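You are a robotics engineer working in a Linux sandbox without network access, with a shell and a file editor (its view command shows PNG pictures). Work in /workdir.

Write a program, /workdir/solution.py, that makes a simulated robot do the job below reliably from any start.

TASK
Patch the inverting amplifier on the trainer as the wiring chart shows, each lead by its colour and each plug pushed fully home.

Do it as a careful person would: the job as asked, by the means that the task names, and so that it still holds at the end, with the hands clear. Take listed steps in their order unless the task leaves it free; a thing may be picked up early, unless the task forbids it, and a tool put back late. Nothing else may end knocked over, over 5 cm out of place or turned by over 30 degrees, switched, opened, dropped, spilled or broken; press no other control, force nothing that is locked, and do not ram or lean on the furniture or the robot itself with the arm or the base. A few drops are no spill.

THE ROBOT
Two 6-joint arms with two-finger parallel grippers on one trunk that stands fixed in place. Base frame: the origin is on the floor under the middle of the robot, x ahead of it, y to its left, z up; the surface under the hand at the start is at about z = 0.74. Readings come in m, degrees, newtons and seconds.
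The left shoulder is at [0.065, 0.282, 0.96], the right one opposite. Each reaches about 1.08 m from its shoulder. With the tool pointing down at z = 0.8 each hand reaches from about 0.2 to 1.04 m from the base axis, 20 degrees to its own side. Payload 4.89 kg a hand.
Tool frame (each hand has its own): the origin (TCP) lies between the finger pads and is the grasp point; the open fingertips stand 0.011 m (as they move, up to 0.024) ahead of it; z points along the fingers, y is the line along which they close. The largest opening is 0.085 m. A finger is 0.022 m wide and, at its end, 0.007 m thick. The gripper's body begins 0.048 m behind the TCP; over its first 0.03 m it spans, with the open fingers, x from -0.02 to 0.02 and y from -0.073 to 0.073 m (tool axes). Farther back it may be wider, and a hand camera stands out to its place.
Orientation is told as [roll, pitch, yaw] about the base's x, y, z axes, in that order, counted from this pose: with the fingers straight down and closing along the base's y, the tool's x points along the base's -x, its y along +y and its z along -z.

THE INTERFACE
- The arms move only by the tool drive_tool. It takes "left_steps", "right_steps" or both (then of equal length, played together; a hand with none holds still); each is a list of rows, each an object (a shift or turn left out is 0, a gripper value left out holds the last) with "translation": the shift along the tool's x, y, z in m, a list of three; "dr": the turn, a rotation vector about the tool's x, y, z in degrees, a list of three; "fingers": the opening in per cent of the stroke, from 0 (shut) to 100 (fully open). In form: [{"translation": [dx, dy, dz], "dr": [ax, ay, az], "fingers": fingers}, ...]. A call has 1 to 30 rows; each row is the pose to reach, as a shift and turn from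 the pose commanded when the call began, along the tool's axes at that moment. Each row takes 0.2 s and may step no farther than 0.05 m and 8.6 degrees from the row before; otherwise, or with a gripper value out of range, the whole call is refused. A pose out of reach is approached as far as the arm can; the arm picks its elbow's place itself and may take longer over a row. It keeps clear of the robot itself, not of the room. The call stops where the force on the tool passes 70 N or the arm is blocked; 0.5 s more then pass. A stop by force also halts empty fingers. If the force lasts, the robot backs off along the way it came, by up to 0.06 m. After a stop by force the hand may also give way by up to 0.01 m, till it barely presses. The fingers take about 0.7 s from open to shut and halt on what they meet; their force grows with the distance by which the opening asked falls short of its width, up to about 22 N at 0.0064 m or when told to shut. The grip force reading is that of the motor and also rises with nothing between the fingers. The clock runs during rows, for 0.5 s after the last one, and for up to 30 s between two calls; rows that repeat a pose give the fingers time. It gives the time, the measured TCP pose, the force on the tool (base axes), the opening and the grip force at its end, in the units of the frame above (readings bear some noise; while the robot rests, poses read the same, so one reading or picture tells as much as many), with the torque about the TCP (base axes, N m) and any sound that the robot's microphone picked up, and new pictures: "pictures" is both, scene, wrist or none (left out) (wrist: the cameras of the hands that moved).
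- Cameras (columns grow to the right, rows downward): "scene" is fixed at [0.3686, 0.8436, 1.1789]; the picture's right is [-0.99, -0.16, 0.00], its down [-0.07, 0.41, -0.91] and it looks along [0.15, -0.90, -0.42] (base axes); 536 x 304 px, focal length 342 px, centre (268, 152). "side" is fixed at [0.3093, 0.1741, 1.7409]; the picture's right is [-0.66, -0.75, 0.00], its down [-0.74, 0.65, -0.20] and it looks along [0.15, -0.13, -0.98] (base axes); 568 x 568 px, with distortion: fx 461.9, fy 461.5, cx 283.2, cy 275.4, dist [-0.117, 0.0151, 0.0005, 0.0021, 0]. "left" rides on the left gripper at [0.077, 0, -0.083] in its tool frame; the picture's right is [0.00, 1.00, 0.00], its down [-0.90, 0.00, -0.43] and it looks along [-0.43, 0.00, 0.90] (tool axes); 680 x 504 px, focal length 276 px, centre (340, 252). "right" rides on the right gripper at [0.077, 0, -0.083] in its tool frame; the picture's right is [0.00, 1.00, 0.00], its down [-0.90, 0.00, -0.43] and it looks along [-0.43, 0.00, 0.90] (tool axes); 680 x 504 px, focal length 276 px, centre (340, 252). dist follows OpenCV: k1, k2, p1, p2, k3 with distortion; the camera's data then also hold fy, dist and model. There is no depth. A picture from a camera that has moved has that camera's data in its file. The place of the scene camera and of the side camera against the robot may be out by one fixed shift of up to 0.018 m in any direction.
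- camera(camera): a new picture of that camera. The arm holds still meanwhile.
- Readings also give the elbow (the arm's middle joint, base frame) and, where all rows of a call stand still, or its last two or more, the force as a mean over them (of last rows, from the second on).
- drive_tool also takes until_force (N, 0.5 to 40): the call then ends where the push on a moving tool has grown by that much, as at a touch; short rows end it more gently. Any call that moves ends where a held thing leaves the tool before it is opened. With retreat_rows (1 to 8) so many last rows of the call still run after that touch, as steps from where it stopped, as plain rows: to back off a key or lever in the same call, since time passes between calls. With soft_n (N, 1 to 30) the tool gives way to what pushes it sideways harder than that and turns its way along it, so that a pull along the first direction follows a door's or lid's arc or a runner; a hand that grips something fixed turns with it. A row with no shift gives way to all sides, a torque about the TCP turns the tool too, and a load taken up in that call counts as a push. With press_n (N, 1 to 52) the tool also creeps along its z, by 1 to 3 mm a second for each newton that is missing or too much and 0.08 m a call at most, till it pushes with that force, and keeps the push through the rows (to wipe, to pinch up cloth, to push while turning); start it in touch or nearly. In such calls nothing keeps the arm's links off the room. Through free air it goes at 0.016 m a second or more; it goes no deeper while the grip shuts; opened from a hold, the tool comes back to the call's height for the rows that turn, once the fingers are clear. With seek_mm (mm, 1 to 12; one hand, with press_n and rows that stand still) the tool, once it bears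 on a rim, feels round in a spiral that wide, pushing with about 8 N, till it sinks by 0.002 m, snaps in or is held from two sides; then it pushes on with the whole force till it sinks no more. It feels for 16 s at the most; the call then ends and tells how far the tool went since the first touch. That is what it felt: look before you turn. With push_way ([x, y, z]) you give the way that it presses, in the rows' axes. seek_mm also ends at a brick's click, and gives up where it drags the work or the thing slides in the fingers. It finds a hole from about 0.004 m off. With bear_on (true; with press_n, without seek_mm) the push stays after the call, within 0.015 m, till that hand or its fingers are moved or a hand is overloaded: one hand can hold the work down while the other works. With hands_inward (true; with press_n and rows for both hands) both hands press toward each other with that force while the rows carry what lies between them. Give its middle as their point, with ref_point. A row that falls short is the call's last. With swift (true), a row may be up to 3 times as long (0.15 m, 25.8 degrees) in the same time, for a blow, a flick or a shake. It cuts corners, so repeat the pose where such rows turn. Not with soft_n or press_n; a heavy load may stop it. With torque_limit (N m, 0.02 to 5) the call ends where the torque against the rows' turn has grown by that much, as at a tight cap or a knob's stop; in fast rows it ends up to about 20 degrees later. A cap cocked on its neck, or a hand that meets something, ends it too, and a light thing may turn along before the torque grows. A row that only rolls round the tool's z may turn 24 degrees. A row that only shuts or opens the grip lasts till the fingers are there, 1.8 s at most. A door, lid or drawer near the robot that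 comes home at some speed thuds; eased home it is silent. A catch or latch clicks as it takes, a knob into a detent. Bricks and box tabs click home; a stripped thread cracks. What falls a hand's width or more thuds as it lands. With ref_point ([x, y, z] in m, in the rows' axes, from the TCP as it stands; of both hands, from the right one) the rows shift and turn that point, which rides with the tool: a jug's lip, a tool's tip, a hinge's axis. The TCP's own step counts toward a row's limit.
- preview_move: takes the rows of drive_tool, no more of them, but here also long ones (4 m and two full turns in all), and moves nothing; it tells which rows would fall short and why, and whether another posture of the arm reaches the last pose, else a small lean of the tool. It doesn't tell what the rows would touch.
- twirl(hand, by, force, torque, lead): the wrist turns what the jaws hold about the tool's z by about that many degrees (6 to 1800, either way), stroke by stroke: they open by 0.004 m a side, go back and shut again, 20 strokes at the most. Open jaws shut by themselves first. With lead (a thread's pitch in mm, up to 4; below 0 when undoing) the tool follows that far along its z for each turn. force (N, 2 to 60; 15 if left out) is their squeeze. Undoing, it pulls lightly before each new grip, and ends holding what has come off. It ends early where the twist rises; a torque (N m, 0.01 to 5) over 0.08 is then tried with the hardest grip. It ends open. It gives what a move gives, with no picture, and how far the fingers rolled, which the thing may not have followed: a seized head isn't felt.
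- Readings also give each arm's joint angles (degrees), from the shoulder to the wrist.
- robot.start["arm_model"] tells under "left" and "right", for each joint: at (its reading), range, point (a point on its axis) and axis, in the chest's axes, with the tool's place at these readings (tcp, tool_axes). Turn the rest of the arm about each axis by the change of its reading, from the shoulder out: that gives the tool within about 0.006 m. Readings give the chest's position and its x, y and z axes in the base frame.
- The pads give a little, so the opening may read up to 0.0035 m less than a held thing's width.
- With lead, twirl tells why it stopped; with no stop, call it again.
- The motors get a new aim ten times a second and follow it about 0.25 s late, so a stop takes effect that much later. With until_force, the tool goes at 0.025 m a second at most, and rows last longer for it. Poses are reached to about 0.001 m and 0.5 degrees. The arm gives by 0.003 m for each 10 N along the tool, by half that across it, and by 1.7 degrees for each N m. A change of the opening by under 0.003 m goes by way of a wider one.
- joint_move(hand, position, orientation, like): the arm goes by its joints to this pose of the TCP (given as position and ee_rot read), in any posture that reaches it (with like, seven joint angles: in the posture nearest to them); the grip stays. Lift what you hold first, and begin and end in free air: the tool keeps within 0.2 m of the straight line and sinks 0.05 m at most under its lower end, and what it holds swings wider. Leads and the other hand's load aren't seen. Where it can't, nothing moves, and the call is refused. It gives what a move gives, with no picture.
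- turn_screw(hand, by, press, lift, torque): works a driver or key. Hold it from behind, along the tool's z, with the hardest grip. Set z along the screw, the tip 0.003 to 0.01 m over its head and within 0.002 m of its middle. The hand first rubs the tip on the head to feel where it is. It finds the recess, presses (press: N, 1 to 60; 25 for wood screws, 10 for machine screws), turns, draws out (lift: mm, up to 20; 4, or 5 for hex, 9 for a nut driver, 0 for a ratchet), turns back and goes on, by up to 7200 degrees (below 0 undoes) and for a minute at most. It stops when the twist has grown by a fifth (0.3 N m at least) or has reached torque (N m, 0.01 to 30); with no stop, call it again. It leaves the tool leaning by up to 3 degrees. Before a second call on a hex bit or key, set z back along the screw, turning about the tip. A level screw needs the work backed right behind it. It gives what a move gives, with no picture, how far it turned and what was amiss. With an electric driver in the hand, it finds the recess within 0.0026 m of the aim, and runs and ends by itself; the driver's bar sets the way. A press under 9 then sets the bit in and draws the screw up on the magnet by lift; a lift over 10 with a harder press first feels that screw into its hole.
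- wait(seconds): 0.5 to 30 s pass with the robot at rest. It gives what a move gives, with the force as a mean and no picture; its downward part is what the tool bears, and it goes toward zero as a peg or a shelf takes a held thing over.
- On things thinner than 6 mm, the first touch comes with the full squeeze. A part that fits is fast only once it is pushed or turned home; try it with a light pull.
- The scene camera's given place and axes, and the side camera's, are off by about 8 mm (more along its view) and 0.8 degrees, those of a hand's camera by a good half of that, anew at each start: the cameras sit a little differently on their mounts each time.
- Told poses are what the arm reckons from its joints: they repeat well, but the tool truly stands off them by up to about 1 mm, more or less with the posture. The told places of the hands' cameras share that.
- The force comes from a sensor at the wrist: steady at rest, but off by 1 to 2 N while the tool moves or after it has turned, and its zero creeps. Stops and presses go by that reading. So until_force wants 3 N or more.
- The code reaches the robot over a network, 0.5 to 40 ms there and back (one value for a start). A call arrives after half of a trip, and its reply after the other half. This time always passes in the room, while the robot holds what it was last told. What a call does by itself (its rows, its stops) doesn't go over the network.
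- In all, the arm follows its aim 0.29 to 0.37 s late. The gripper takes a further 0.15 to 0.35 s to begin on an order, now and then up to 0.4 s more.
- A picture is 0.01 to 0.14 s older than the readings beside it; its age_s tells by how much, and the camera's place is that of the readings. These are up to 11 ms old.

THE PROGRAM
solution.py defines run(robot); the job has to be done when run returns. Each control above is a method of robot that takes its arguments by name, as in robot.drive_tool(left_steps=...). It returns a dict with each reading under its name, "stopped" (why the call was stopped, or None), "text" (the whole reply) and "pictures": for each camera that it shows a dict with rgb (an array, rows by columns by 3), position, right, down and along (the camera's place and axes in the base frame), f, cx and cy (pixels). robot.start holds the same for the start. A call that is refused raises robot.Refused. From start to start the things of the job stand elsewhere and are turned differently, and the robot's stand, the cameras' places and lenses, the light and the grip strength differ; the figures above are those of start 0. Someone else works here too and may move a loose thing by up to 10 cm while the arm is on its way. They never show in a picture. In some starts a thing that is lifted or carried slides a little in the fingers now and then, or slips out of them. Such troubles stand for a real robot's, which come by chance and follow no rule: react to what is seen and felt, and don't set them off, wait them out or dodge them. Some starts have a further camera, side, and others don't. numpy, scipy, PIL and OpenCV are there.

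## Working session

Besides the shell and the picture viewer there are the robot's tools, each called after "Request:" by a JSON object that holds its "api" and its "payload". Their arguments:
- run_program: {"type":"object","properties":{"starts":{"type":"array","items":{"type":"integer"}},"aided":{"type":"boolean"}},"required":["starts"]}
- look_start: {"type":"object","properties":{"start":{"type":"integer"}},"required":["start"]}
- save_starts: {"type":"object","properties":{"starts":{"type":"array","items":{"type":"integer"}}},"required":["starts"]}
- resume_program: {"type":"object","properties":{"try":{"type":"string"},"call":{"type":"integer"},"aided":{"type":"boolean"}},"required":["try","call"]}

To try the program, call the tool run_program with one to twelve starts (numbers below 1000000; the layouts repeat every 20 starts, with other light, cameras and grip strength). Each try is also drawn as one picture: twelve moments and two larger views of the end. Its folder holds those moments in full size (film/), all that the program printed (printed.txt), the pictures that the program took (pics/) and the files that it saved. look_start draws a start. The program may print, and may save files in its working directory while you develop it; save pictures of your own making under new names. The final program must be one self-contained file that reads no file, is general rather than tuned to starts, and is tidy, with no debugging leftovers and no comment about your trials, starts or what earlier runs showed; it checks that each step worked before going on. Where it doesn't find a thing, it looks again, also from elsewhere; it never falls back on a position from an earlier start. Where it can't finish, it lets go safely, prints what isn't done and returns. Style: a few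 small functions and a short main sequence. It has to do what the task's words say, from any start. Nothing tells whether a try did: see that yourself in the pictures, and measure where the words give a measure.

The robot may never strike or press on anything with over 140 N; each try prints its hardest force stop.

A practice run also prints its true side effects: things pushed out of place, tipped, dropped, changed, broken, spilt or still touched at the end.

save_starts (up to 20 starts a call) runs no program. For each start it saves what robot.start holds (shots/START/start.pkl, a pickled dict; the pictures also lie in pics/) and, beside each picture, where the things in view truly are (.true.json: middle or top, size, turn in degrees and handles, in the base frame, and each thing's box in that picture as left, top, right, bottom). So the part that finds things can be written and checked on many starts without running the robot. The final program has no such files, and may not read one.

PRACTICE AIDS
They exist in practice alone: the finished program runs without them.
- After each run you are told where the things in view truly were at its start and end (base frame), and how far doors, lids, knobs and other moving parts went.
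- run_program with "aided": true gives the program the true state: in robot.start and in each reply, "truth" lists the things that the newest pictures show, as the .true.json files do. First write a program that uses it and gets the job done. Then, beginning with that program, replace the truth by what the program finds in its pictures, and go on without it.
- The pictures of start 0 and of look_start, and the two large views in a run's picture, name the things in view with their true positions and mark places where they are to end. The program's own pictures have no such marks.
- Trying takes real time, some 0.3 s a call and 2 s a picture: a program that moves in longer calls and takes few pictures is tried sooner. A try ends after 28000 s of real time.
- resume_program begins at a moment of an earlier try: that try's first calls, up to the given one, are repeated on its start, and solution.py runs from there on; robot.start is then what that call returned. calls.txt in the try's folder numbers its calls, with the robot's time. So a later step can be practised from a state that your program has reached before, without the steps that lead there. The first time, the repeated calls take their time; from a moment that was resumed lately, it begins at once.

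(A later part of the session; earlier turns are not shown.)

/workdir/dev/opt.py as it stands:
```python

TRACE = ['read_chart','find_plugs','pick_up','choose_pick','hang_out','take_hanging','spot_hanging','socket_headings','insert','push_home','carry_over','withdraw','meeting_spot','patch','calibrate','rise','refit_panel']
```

```bash
cd /workdir && wc -l src/*.py dev/opt.py dev/debug.py && cat src/10_base.py
```

```text
  276 src/10_base.py
  134 src/20_panel.py
  118 src/30_plugs.py
   36 src/40_room.py
  414 src/50_job.py
    2 dev/opt.py
   84 dev/debug.py
 1064 total
"""Patch the amplifier trainer as its wiring chart shows.

One hand picks up a plug and lifts the lead, the other takes the plug that hangs
down, and the two plugs are then pushed into their sockets one after the other.
"""
from contextlib import suppress
from dataclasses import dataclass, replace
from functools import cached_property
from itertools import product

import cv2
import numpy as np
from scipy.optimize import least_squares
from scipy.spatial import KDTree
from scipy.spatial.transform import Rotation

MM = 0.001
UP = np.array([0.0, 0.0, 1.0])
SIDE = {"left": 1, "right": -1}
OTHER = {"left": "right", "right": "left"}

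# The trainer: sockets in mm from the middle of its face, x to its far edge and y to its left.
SOCKETS = {
    "+12 V": (70, 125), "-12 V": (25, 125), "0 V": (-20, 125), "SINE": (-82, 125),
    "SQUARE": (-82, 80), "A": (-82, 25), "B": (-82, -25), "C": (-82, -75), "D": (-82, -125),
    "E": (-30, -80), "F": (-30, -130), "IN- 1": (-5, 45), "IN- 2": (-30, 0), "IN+": (45, 45),
    "V+": (70, 0), "V-": (70, -45), "OUT": (25, -85),
}
LAYOUT = np.array([(x, y, 0) for x, y in SOCKETS.values()]) * MM
TRAINER_SIZE = np.array([0.24, 0.34, 0.05])
TRAINER_BOX = (TRAINER_SIZE * [-0.5, -0.5, -1], TRAINER_SIZE * [0.5, 0.5, 0])
RING_RADIUS = 7.1 * MM
TABLE_GUESS = 0.74
STAND_BOX = ((-1, -0.6, 0), (0.17, 0.6, 0.81))

# The chart: a leaning sheet with a drawing of the trainer's face; its box is told from the drawing's middle.
CHART_LEAN = 60.0
CHART_SCALE = 0.94
CHART_HEIGHT = 0.118
CHART_BOX = ((-0.14, -0.262, -0.03), (0.168, 0.162, 0.002))

# The leads, in the order of the chart's list, with their hues in degrees.
HUES = {"red": 3, "blue": 225, "black": None, "yellow": 47, "green": 138, "orange": 23, "purple": 270}

# A plug, measured from the middle of its body.
BODY_HALF = 13 * MM
BODY_THICK = 10 * MM
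PIN_LENGTH = 16 * MM

# Heights: of a held plug over the one that hangs from it, of a lifted lead over the table, of plugs on their way over the trainer.
HANG = 0.27
LIFT = 0.40
HOVER = 0.18

# Where each hand looks for a lead: x and y from the trainer, heading, distance, and the doubt that is let pass.
SURVEYS = ((0, 0.28, 90, 0.36, 0.2), (0.05, 0.3, 0, 0.36, 0.2), (0, 0.42, 90, 0.32, 0.25), (0.1, 0.3, 50, 0.3, 0.3),
           (-0.08, 0.3, 110, 0.3, 0.3))

# The hand, in its tool frame.
CAMERA_AT = np.array([0.077, 0.0, -0.083])
CAMERA_LEAN = 10.0
FINGERTIP = 24 * MM
FINGER_HALF = 11 * MM
STIFFNESS = 2.4 / MM
NARROW = 24 * MM
WIDE = 45 * MM
HAND_BALLS = MM * np.array(
    [(0, side * y, z, r) for side in (1, -1) for y, z, r in ((20, -8, 12), (32, -28, 19), (48, -52, 20), (30, -78, 21))]
    + [(82, 0, -97, 20), (55, 0, -112, 12), (-40, 0, -99, 22), (0, 0, -125, 42), (0, 0, -175, 42), (0, 0, -242, 58)])

# A plug is held aslant, so that it can both be taken off the table and be stood upright.
LEAN = 35.0
HELD_PIN = np.array([np.sin(np.radians(LEAN)), 0.0, np.cos(np.radians(LEAN))])
HELD_FACE = np.cross([0, 1, 0], HELD_PIN)
HELD_MIDDLE = 18 * MM * HELD_PIN - 15.5 * MM * HELD_FACE


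class Trouble(Exception):
    """A step did not work out."""


class FellShort(Trouble):
    """An arm could not go all the way."""


# ---------------------------------------------------------------- geometry

def unit(v):
    return v / np.linalg.norm(v, axis=-1, keepdims=True)


def wrap(angle):
    return (angle + 180.0) % 360.0 - 180.0


def level(heading):
    """The level unit vector with this heading."""
    return np.array([np.cos(np.radians(heading)), np.sin(np.radians(heading)), 0.0])


def heading_of(v):
    return np.degrees(np.arctan2(v[1], v[0]))


def turn(order, *angles):
    return Rotation.from_euler(order, np.squeeze(angles), degrees=True).as_matrix()


@dataclass(frozen=True, eq=False)
class Frame:
    """A place and three axes (as columns) in the base frame."""
    at: np.ndarray
    axes: np.ndarray

    def world(self, points):
        return self.at + np.asarray(points) @ self.axes.T

    def local(self, points):
        return (np.asarray(points) - self.at) @ self.axes

    def nudged(self, shift, rotation=(0, 0, 0)):
        """The frame after a shift and a rotation vector, both in its own axes."""
        return Frame(self.world(shift), self.axes @ Rotation.from_rotvec(rotation).as_matrix())

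    def shifted(self, shift):
        return Frame(self.at + shift, self.axes)


FINGERS_DOWN = np.diag([-1.0, 1.0, -1.0])


def tool_pose(place, heading, pitch, roll=0.0, point=(0, 0, 0)):
    """The pose with a tool point at a place, the fingers leaning by pitch toward the heading."""
    axes = turn("yxz", -pitch, roll, heading) @ FINGERS_DOWN
    return Frame(np.asarray(place) - axes @ point, axes)


def tool_angles(pose):
    """Heading, pitch and roll of a tool pose."""
    lean, roll, heading = Rotation.from_matrix(pose.axes @ FINGERS_DOWN).as_euler("yxz", degrees=True)
    return np.array([heading, -lean, roll])


def viewpoint(target, heading, slant, distance):
    """The tool pose whose camera faces the target, looking this slant off straight down."""
    ray = level(heading) * np.sin(np.radians(slant)) - UP * np.cos(np.radians(slant))
    return tool_pose(target - ray * distance, heading, slant - CAMERA_LEAN, point=CAMERA_AT)


def between(a, b, share):
    """The tool pose this share of the way from a to b."""
    angles = tool_angles(a) * (1 - share) + tool_angles(b) * share
    return tool_pose(a.at * (1 - share) + b.at * share, *angles)


@dataclass(eq=False)
class View:
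    """A picture with its camera's frame (right, down, along)."""
    hand: str
    rgb: np.ndarray
    eye: Frame
    focal: float
    centre: np.ndarray

    @cached_property
    def dimmest(self):
        return self.rgb.min(axis=2)

    def pixels(self, points):
        p = self.eye.local(points)
        return self.centre + self.focal * p[..., :2] / np.maximum(p[..., 2:], MM)

    def shows(self, points):
        """Whether points lie in the picture and are not behind the camera's own fingers."""
        across, down = np.moveaxis(self.pixels(points) - self.centre, -1, 0)
        return (abs(across) < self.centre[0] - 2) & (down > 2 - self.centre[1]) \
            & (down < 22 + 0.45 * np.maximum(abs(across) - 80, 0))

    def sample(self, image, points):
        """An image's values at a two-dimensional array of points."""
        return cv2.remap(image, self.pixels(points).astype(np.float32), None, cv2.INTER_LINEAR)

    def flat(self, image, plane, reach, step):
        """The image as it lies on a frame's x-y plane; rows run along x, columns along y."""
        ticks = np.arange(-round(reach / step), round(reach / step) + 1) * step
        x, y = np.meshgrid(ticks, ticks, indexing="ij")
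        return self.sample(image, plane.world(np.dstack([x, y, 0 * x])))


# ---------------------------------------------------------------- arms and cameras

class Arms:
    """The robot's two hands, moved by poses in the base frame."""

    def __init__(self, robot):
        self.robot = robot
        self.reading = robot.start
        self.mount_error = {hand: np.zeros(6) for hand in SIDE}
        self.white = {hand: np.ones(3) for hand in SIDE}

    def pose(self, hand):
        axes = turn("xyz", *self.reading[hand + "_ee_rot"]) @ FINGERS_DOWN
        return Frame(np.array(self.reading[hand + "_position"]), axes)

    def force(self, hand):
        return np.array(self.reading[hand + "_force"])

    def width(self, hand):
        return self.reading[hand + "_grip_width"]

    def heard(self, sound):
        return sound in str(self.reading.get("heard"))

    def play(self, paths, fingers=None, **options):
        """Run one call through each hand's list of poses."""
        steps = {}
        for hand, path in paths.items():
            start = self.pose(hand)
            grip = {} if fingers is None else {"fingers": min(100.0, fingers / 0.085 * 100)}
            steps[hand + "_steps"] = [
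                {"translation": start.local(pose.at).tolist(),
                 "dr": Rotation.from_matrix(start.axes.T @ pose.axes).as_rotvec(degrees=True).tolist(),
                 **grip} for pose in path]
        try:
            self.reading = self.robot.drive_tool(**steps, **options)
        except self.robot.Refused as refusal:
            raise Trouble(f"a move was refused: {refusal}") from refusal

    def move(self, *stations, step=0.04, fingers=None):
        """Go through the stations, each a dict of poses by hand, and come to rest."""
        paths = {hand: [self.pose(hand)] for station in stations for hand in station}
        for station in stations:
            legs = {hand: (path[-1], station.get(hand, path[-1])) for hand, path in paths.items()}
            rows = 1 + int(max(max(np.linalg.norm(b.at - a.at) / step,
                                   np.linalg.norm(tool_angles(b) - tool_angles(a)) / 6.5)
                               for a, b in legs.values()))
            for hand, (a, b) in legs.items():
                paths[hand] += [between(a, b, (i + 1) / rows) for i in range(rows)]
        paths = {hand: path[1:] + path[-1:] for hand, path in paths.items()}
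        for first in range(0, max(map(len, paths.values())), 30):
            part = {hand: path[first:first + 30] for hand, path in paths.items()}
            self.play(part, fingers)
            if self.reading["stopped"]:
                raise Trouble(f"a move was stopped: {self.reading['stopped']}")
            for hand, path in part.items():
                if np.linalg.norm(self.pose(hand).world(HAND_BALLS[:, :3]) - path[-1].world(HAND_BALLS[:, :3]), axis=1).max() > 0.015:
                    raise FellShort(f"the {hand} hand fell short of its aim")

    def feel(self, shifts, force):
        """Shift the hands slowly; tell whether they got there without meeting this force."""
        rows = 1 + int(max(map(np.linalg.norm, shifts.values())) / 0.02)
        shares = [*np.arange(1, rows + 1) / rows, 1]
        self.play({hand: [self.pose(hand).shifted(shift * share) for share in shares] for hand, shift in shifts.items()},
                  until_force=force)
        return not self.reading["stopped"]

    def grip(self, hand, opening):
        self.play({hand: [self.pose(hand)] * 3}, opening)

    def wait(self, seconds):
        self.reading = self.robot.wait(seconds=seconds)

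    def look(self, hand):
        shot = self.robot.camera(camera=hand)["pictures"][hand]
        axes = Rotation.from_matrix(np.column_stack([shot["right"], shot["down"], shot["along"]]))
        eye = Frame(np.array(shot["position"]), axes.as_matrix())
        return View(hand, np.float32(shot["rgb"] / self.white[hand]), eye.nudged(*np.split(self.mount_error[hand], 2)),
                    shot["f"], np.array([shot["cx"], shot["cy"]]) - 0.5)

    def look_from(self, hand, *poses):
        """Go through the poses, as far as the arm can, and take a picture."""
        with suppress(FellShort):
            self.move(*({hand: pose} for pose in poses))
        return self.look(hand)
```

```bash
cd /workdir && cat src/50_job.py
```

```text
# ---------------------------------------------------------------- the state of the job

class Job:
    """What is known of the bench, and how far the work has come."""

    def __init__(self, arms):
        self.arms = arms
        self.panel = calibrate(arms, spot_trainer(arms))
        self.table = self.panel.at[2] - TRAINER_SIZE[2]
        self.chart, self.wiring = read_chart(arms, self.panel)
        self.held = {}
        self.missed = []
        self.patched = []

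    def socket(self, colour, hand):
        """Where a hand's plug of this colour belongs."""
        return self.panel.world(self.wiring[colour][hand])

    def room(self, poses):
        """How far the arms keep from each other and the things on the bench; far below zero if out of reach."""
        bodies = [arm_balls(hand, pose) for hand, pose in poses.items()]
        if any(balls is None for balls in bodies):
            return -1.0
        posts = [(*(self.socket(colour, hand) + UP * height), 0.006)
                 for colour, hand, height in product(self.patched, SIDE, (0.01, 0.03, 0.045))]
        gaps = [ball_gap(*bodies) - 0.005] if len(bodies) == 2 else []
        for balls in bodies:
            gaps += [(balls[6:, 2] - balls[6:, 3]).min() - self.table + 0.01,
                     box_gap(balls, self.panel, *TRAINER_BOX),
                     box_gap(balls, self.chart, *CHART_BOX) - 0.015,
                     box_gap(balls, Frame(np.zeros(3), np.eye(3)), *STAND_BOX),
                     ball_gap(balls, np.array(posts)) if posts else 1.0]
        return min(gaps)

    def check_hold(self):
        """Note a plug that has left the fingers."""
        lost = [hand for hand in self.held if self.arms.width(hand) < 1.5 * MM]
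        for hand in lost:
            del self.held[hand]
        return not lost

    def distrust(self, hand):
        self.held[hand] = replace(self.held[hand], doubt=1.0)

    def track_trainer(self, views):
        """Bring the trainer's frame up to date; it is trouble if it has been moved."""
        before = self.panel
        panel = refit_panel(views, before)
        if panel is None:
            count, rough = max((find_layout(view, before, turns=range(-40, 41)) for view in views), key=lambda found: found[0])
            panel = refit_panel(views, rough, 7 * MM) if count > 3.5 else None
        if panel is None:
            raise Trouble("the sockets are not to be seen")
        self.panel = panel
        if abs(panel.world(LAYOUT) - before.world(LAYOUT)).max() > 8 * MM:
            raise Trouble("the trainer has moved")


def read_chart(arms, panel):
    """The chart's frame, and for each colour the places on the trainer of its left and its right plug."""
    for hand, y, slant in (("right", 0.03, 48), ("right", -0.1, 48), ("left", 0.15, 48), ("left", 0.03, 58)):
        guess = Frame(panel.at + [0.29, y, CHART_HEIGHT - TRAINER_SIZE[2]], turn("y", -CHART_LEAN))
        arms.move({OTHER[hand]: rest_pose(OTHER[hand])})
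        view = arms.look_from(hand, viewpoint(guess.at, 0, slant, 0.34))
        count, chart = find_layout(view, guess, CHART_SCALE, range(-40, 41))
        wiring = chart_wiring(view, chart)
        if count > 9 and wiring:
            return chart, {colour: dict(zip(SIDE, sorted(ends, key=lambda place: -place[1]))) for colour, ends in wiring.items()}
    raise Trouble("the chart cannot be read")


def span_frame(left, right):
    """The frame between two sockets: y toward the left one, x away from the robot, where the slack is laid."""
    return Frame((left + right) / 2, turn("z", heading_of(left - right) - 90))


def patching_order(wiring):
    """The chart's order, but a lead waits while its slack would cover a socket that is still needed."""
    waiting, order = list(wiring), []

    def covered(colour):
        x, y, _ = span_frame(**wiring[colour]).local([wiring[other][hand] for other in waiting for hand in SIDE]).T
        return np.sum((x > 0.01) & (x < 0.12) & (abs(y) < 0.07))

    while waiting:
        order.append(min(waiting, key=covered))
        waiting.remove(order[-1])
    return order


# ---------------------------------------------------------------- picking up the first plug

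def crowding(view, plug):
    """The share of the ground beside a lying plug, where the fingers go, that is taken by something else."""
    along, across = np.meshgrid(np.arange(-24, 11, 2), [*range(-20, -9), *range(10, 21)])
    rgb = view.sample(view.rgb, plug.middle + MM * (along[..., None] * plug.pin + across[..., None] * np.cross(UP, plug.pin)))
    return np.mean(abs(rgb / (np.median(rgb, axis=(0, 1)) + 1) - 1).max(axis=2) > 0.3)


def survey(job, colour):
    """Look over the bench, from further places if need be; give the lead's lying plugs with their crowding."""
    arms = job.arms
    for x, y, heading, distance, limit in SURVEYS:
        spots = {hand: job.panel.at + [x, side * y, BODY_THICK / 2 - TRAINER_SIZE[2]] for hand, side in SIDE.items()}
        with suppress(FellShort):
            arms.move({hand: viewpoint(spots[hand], side * heading, -5, distance) for hand, side in SIDE.items()}, fingers=NARROW)
        found = []
        for hand in SIDE:
            view = arms.look(hand)
            plugs = find_plugs([view], colour, spots[hand], np.array([0.38, 0.26, 0]), True)
            found += [(plug, crowding(view, plug)) for plug in plugs if plug.doubt < limit]
        if found:
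            found.sort(key=lambda pair: pair[0].doubt)
            mates = [pair for pair in found if 0.01 < np.linalg.norm(pair[0].middle - found[0][0].middle) < 0.37]
            return dict(found[:1] + mates[:1])
    raise Trouble("the lead is not to be seen")


def table_grip(plug, lean):
    """The tool pose that takes a lying plug with the fingers at this angle to it."""
    behind = 2 * FINGER_HALF * np.sin(np.radians(lean)) + 5 * MM - BODY_HALF
    corner = plug.middle - plug.pin * behind - UP * (BODY_THICK / 2 - 1.2 * MM)
    return tool_pose(corner, heading_of(-plug.pin), lean - 90, point=[-FINGER_HALF, 0, FINGERTIP])


def choose_pick(job, plugs):
    """The hand, plug and lean to begin with.

    A lead keeps the bend that it lay in, so the choice of the plug decides to which side its slack will fall.
    """
    def merit(option):
        hand, plug, lean = option
        pose = table_grip(plug, lean)
        room = min(job.room({hand: pose.shifted(UP * height), OTHER[hand]: rest_pose(OTHER[hand])})
                   for height in (0, 0.1, 0.25, LIFT))
        bend = sum(np.cross(plug.pin, other.middle - plug.middle)[2] for other in plugs) * SIDE[hand]
        misses = sum(np.linalg.norm(place - plug.middle) < 0.01 for place in job.missed)
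        across = SIDE[hand] * (plug.middle[1] - job.panel.at[1]) < 0
        return 600 * min(room, 0.012) + 3 * (bend > 0) - (lean != LEAN) - abs(lean - 70) / 100 - across \
            - 4 * misses - 15 * plugs[plug] - 10 * max(plug.doubt, 0.15)

    return max(product(SIDE, plugs, (LEAN, 55, 70, 90)), key=merit)


def close_on(job, hand, plug, widest):
    """Shut the fingers on a plug and note how it sits in them."""
    arms = job.arms
    arms.grip(hand, 0)
    if not 8 * MM < arms.width(hand) < widest:
        arms.grip(hand, NARROW)
        raise Trouble("the fingers did not get the plug")
    pose = arms.pose(hand)
    job.held[hand] = Plug(pose.local(plug.middle) * [1, 0, 1], unit(plug.pin @ pose.axes * [1, 0, 1]))


def pick_up(job, colour):
    """Take one of the lead's plugs off the table."""
    arms = job.arms
    hand, plug, lean = choose_pick(job, survey(job, colour))
    if job.room({hand: table_grip(plug, lean)}) < -5 * MM:
        raise Trouble("no hand can get at the lead")
    arms.move({OTHER[hand]: rest_pose(OTHER[hand])})
    pose = viewpoint(plug.middle, heading_of(-plug.pin), max(lean - 80, -20), 0.2)
    view = arms.look_from(hand, pose.shifted(UP * 0.15), pose)
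    job.missed.append(plug.middle)
    plugs = [each for each in find_plugs([view], colour, plug.middle, np.array([0.008, 0.008, 0]), True)
             if each.pin @ plug.pin > 0.9]
    if not plugs:
        raise Trouble("the plug is no longer where it was seen")
    pose = table_grip(plugs[0], lean)
    arms.move({hand: pose.shifted(UP * 0.05)}, {hand: pose.shifted(UP * 0.02)})
    arms.feel({hand: pose.at - arms.pose(hand).at}, 6)
    if arms.pose(hand).at[2] > pose.at[2] + 4.5 * MM:
        raise Trouble("the fingers came down on something")
    close_on(job, hand, plugs[0], 12.5 * MM)
    job.missed.pop()
    if lean != LEAN:
        job.distrust(hand)
    arms.move({hand: pose.shifted(UP * 0.02)}, {hand: pose.shifted(UP * 0.1 - plug.pin * 0.02)}, step=0.015)


# ---------------------------------------------------------------- taking the second plug in the air

def facing(hand):
    return -SIDE[hand] * 80


def meeting_pose(spot, hand, height, back, pitch=LEAN):
    return tool_pose(spot + UP * height - level(facing(hand)) * back, facing(hand), pitch, point=HELD_MIDDLE)


def standby(spot, hand):
    return viewpoint(spot, facing(hand) * 0.6, 42, 0.33)


def meeting_spot(job, near):
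    """A place over the table beside the trainer where either hand can take a plug that hangs from the other."""
    ideal = job.panel.at + [0.03, np.copysign(0.30, near[1] - job.panel.at[1]), 0.19 - TRAINER_SIZE[2]]

    def merit(spot):
        stances = [{hand: meeting_pose(spot, hand, HANG + 0.03, 0.04), OTHER[hand]: pose} for hand in SIDE
                   for pose in (meeting_pose(spot, OTHER[hand], 0, -0.03), standby(spot, OTHER[hand]))]
        return 10 * min(0.02, *map(job.room, stances)) - np.linalg.norm(spot - ideal)

    return max((ideal + [x, y, 0] for x, y in product(np.arange(-0.15, 0.16, 0.03), repeat=2)), key=merit)


def hang_out(job, hand, spot):
    """Hold the lead up by this hand's plug alone, so that the other plug hangs at the spot."""
    arms = job.arms
    other = OTHER[hand]
    # A plug that has to be taken anew is held level, so that the cable gets no kink behind it.
    high = meeting_pose(spot, hand, HANG + 0.04, 0.05, 0) if job.held[hand].doubt else meeting_pose(spot, hand, HANG, 0.04)
    if other in job.held:
        arms.move({each: meeting_pose(spot, each, HANG / 2, 0.07) for each in SIDE},
                  {hand: high, other: meeting_pose(spot, other, 0.015, 0.02)}, step=0.025)
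        arms.grip(other, WIDE)
        del job.held[other]
        arms.move({other: meeting_pose(spot, other, 0.05, 0.09)}, step=0.015)
    else:
        pose = arms.pose(hand)
        lifted = pose.shifted(UP * max(job.table + LIFT - pose.at[2], 0))
        with suppress(FellShort):
            arms.move({hand: lifted}, step=0.015)
        arms.move({hand: high, other: standby(spot, other)}, step=0.02)


def spot_hanging(job, hand, colour, spot):
    """View the hanging plug against the bare table from three sides, till the views agree that it is at rest."""
    arms = job.arms
    arms.grip(hand, NARROW)
    for slant, limit in ((42, 0.15), (47, 0.18), (38, 0.22), (50, 0.28)):
        poses = []
        for heading in -SIDE[hand] * np.arange(-40, 81, 10):
            pose = viewpoint(spot, heading, slant, 0.27)
            beyond = spot + np.outer(np.arange(0, 0.3, 0.02), unit(spot - pose.world(CAMERA_AT)))
            is_clear = box_gap(np.pad(beyond, ((0, 0), (0, 1))), job.panel, *TRAINER_BOX) > 0.035
            if job.room({hand: pose, OTHER[hand]: arms.pose(OTHER[hand])}) > 0 and (is_clear or len(poses) < 6):
                poses = poses[-7:] + [pose]
        if len(poses) < 4:
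            continue
        arms.wait(2)
        views = [arms.look_from(hand, poses[len(poses) // 2], pose) for pose in (poses[0], poses[len(poses) // 2], poses[-1])]
        if not job.check_hold():
            raise Trouble("the lead has slipped out of the fingers")
        plugs = find_plugs(views, colour, spot, np.array([0.06, 0.06, 0.07]), False)
        if plugs and plugs[0].doubt < limit:
            return plugs[0]
    put_down(job)
    raise Trouble("no plug is seen hanging free")


def hanging_grip(plug, heading):
    """The tool pose that takes an upright plug in the way that it is held for plugging in."""
    across = unit(np.cross(level(heading), plug.pin))
    axes = np.column_stack([plug.pin, across, np.cross(across, plug.pin)]) @ np.array([HELD_PIN, [0, 1, 0], HELD_FACE])
    return Frame(plug.middle - axes @ HELD_MIDDLE, axes)


def take_hanging(job, hand, plug):
    arms = job.arms
    poses = [hanging_grip(plug, facing(hand) + SIDE[hand] * offset) for offset in (0, 20, -20, 40, 60)]
    pose = max(poses, key=lambda each: min(job.room({hand: each, OTHER[hand]: arms.pose(OTHER[hand])}), 0.015))
    before = pose.nudged(HELD_FACE * 0.05)
    arms.move({hand: between(arms.pose(hand), before, 0.5).nudged(HELD_FACE * 0.02)}, {hand: before}, fingers=WIDE)
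    arms.move({hand: pose}, step=0.015)
    close_on(job, hand, plug, 16 * MM)


def take_both_plugs(job, colour):
    """Pass the lead from hand to hand till each has a plug in a known grip."""
    spot = meeting_spot(job, job.arms.pose(next(iter(job.held))).at)
    while len(job.held) < 2 or any(plug.doubt for plug in job.held.values()):
        holder = min(job.held, key=lambda hand: job.held[hand].doubt)
        hang_out(job, holder, spot)
        take_hanging(job, OTHER[holder], spot_hanging(job, OTHER[holder], colour, spot))
        job.check_hold()


# ---------------------------------------------------------------- plugging in

def upright(held, place, heading):
    """The tool pose that stands a held plug upright with its tip at a place."""
    return tool_pose(place, heading, np.degrees(np.arctan2(held.pin[0], held.pin[2])), point=held.tip)


def socket_headings(job, colour):
    """Each hand's heading at its socket: toward the other plug and somewhat toward the slack."""
    slack = heading_of(job.socket(colour, "left") - job.socket(colour, "right")) - 90

    def headings(offsets):
        return {hand: slack - SIDE[hand] * (90 - offset) for hand, offset in zip(SIDE, offsets)}

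    def room(offsets):
        return min(job.room({hand: upright(Plug(HELD_MIDDLE, HELD_PIN), job.socket(colour, hand) + UP * height, heading)
                             for hand, heading in headings(offsets).items()}) for height in (-PIN_LENGTH, HOVER))

    best = max(product(range(-10, 91, 10), repeat=2),
               key=lambda offsets: min(room(offsets), 0.018) - 2e-6 * sum((offset - 35) ** 2 for offset in offsets))
    log('room', room(best), best)
    if room(best) < -5 * MM:
        raise Trouble("the hands have no room at the sockets")
    return headings(best)


def over_sockets(job, colour, headings, height):
    return {hand: upright(job.held[hand], job.socket(colour, hand) + UP * height, heading)
            for hand, heading in headings.items()}


def carry_over(job, colour, headings):
    """Bring both plugs over their sockets and lower them together."""
    arms = job.arms
    high = over_sockets(job, colour, headings, HOVER)
    apart = 0.2 * abs(arms.pose("left").at[2] - arms.pose("right").at[2])
    arms.move({hand: between(arms.pose(hand), high[hand], 0.5).shifted([0, side * apart, apart])
               for hand, side in SIDE.items()}, high, step=0.02)
    job.track_trainer([arms.look(hand) for hand in SIDE])
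    shape(job, colour, 'high')
    low = over_sockets(job, colour, headings, 0.025)
    if not arms.feel({hand: low[hand].at - arms.pose(hand).at for hand in SIDE}, 8) or not job.check_hold():
        raise Trouble("the plugs did not come down to the sockets")


def bear(arms, hand, free, push):
    """Press down with about this force more than the free reading."""
    for _ in range(3):
        lack = push - (arms.force(hand) - free)[2]
        if abs(lack) > 1.5 + 0.2 * push:
            arms.play({hand: [arms.pose(hand).shifted(-UP * lack / STIFFNESS)] * 3})


def push_home(arms, hand):
    """Feel for the socket under a held plug and press it in; it is home if it snaps in and does not spring back."""
    free = arms.force(hand)
    arms.play({hand: [arms.pose(hand)] * 2}, press_n=16, seek_mm=6, push_way=(-UP @ arms.pose(hand).axes).tolist())
    if not arms.heard("snap"):
        return False
    bear(arms, hand, free, 25)
    pressed = arms.pose(hand).at[2]
    bear(arms, hand, free, 1)
    log('spring', (arms.pose(hand).at[2] - pressed) * 1000)
    return arms.pose(hand).at[2] < pressed + 1 * MM


def insert(job, colour, hand, heading):
    """Plug in one hand's plug; if it won't go home, sweep any cable off the socket with its pin and try again."""
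    arms = job.arms
    for attempt in range(3):
        job.track_trainer([arms.look(each) for each in SIDE])
        pose = upright(job.held[hand], job.socket(colour, hand) + UP * 4 * MM, heading)
        if attempt:
            spiral = [level(angle) * min(angle / 360, 1) * 0.014 - UP * 3 * MM for angle in range(0, 721, 30)]
            arms.move(*({hand: pose.shifted(shift)} for shift in spiral), step=0.01)
        arms.move({hand: pose}, step=0.01)
        if not job.check_hold():
            raise Trouble("a plug has slipped out of the fingers")
        if push_home(arms, hand):
            return
        arms.feel({hand: UP * (pose.at[2] + 0.02 - arms.pose(hand).at[2])}, 30)
    job.distrust(hand)
    raise Trouble("a plug does not go home")


def withdraw(job):
    """Let go of the seated plugs and draw the hands out from among the loops without pulling at any."""
    arms = job.arms
    arms.play({hand: [arms.pose(hand)] * 3 for hand in SIDE}, NARROW)
    job.held = {}
    if not arms.feel({hand: -0.18 * arms.pose(hand).axes[:, 2] for hand in SIDE}, 4):
        arms.look('left'); arms.look('right')
        raise RuntimeError('snag')
    rise(job)


def rise(job):
    """Lift both hands clear of everything on the bench."""
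    arms = job.arms
    lack = max(job.table + 0.25 - arms.pose(hand).at[2] for hand in SIDE)
    low = [hand for hand in SIDE if arms.pose(hand).at[2] < job.table + 0.24]
    if low:
        arms.feel({hand: UP * lack for hand in low}, 20 if job.held else 5)
    job.check_hold()


def put_down(job):
    raise RuntimeError('put down')


def patch(job, colour):
    for attempt in range(5):
        try:
            if not job.held:
                pick_up(job, colour)
            take_both_plugs(job, colour)
            headings = socket_headings(job, colour)
            carry_over(job, colour, headings)
            for hand in SIDE:
                insert(job, colour, hand, headings[hand])
            job.patched.append(colour)
            withdraw(job)
            return
        except Trouble as trouble:
            log('TROUBLE', colour, trouble)
            rise(job)
    raise RuntimeError('gave up')


def run(robot):
    job = Job(Arms(robot))
    _JOB.append(job)
    for colour in patching_order(job.wiring):
        patch(job, colour)
    overview(job)
```

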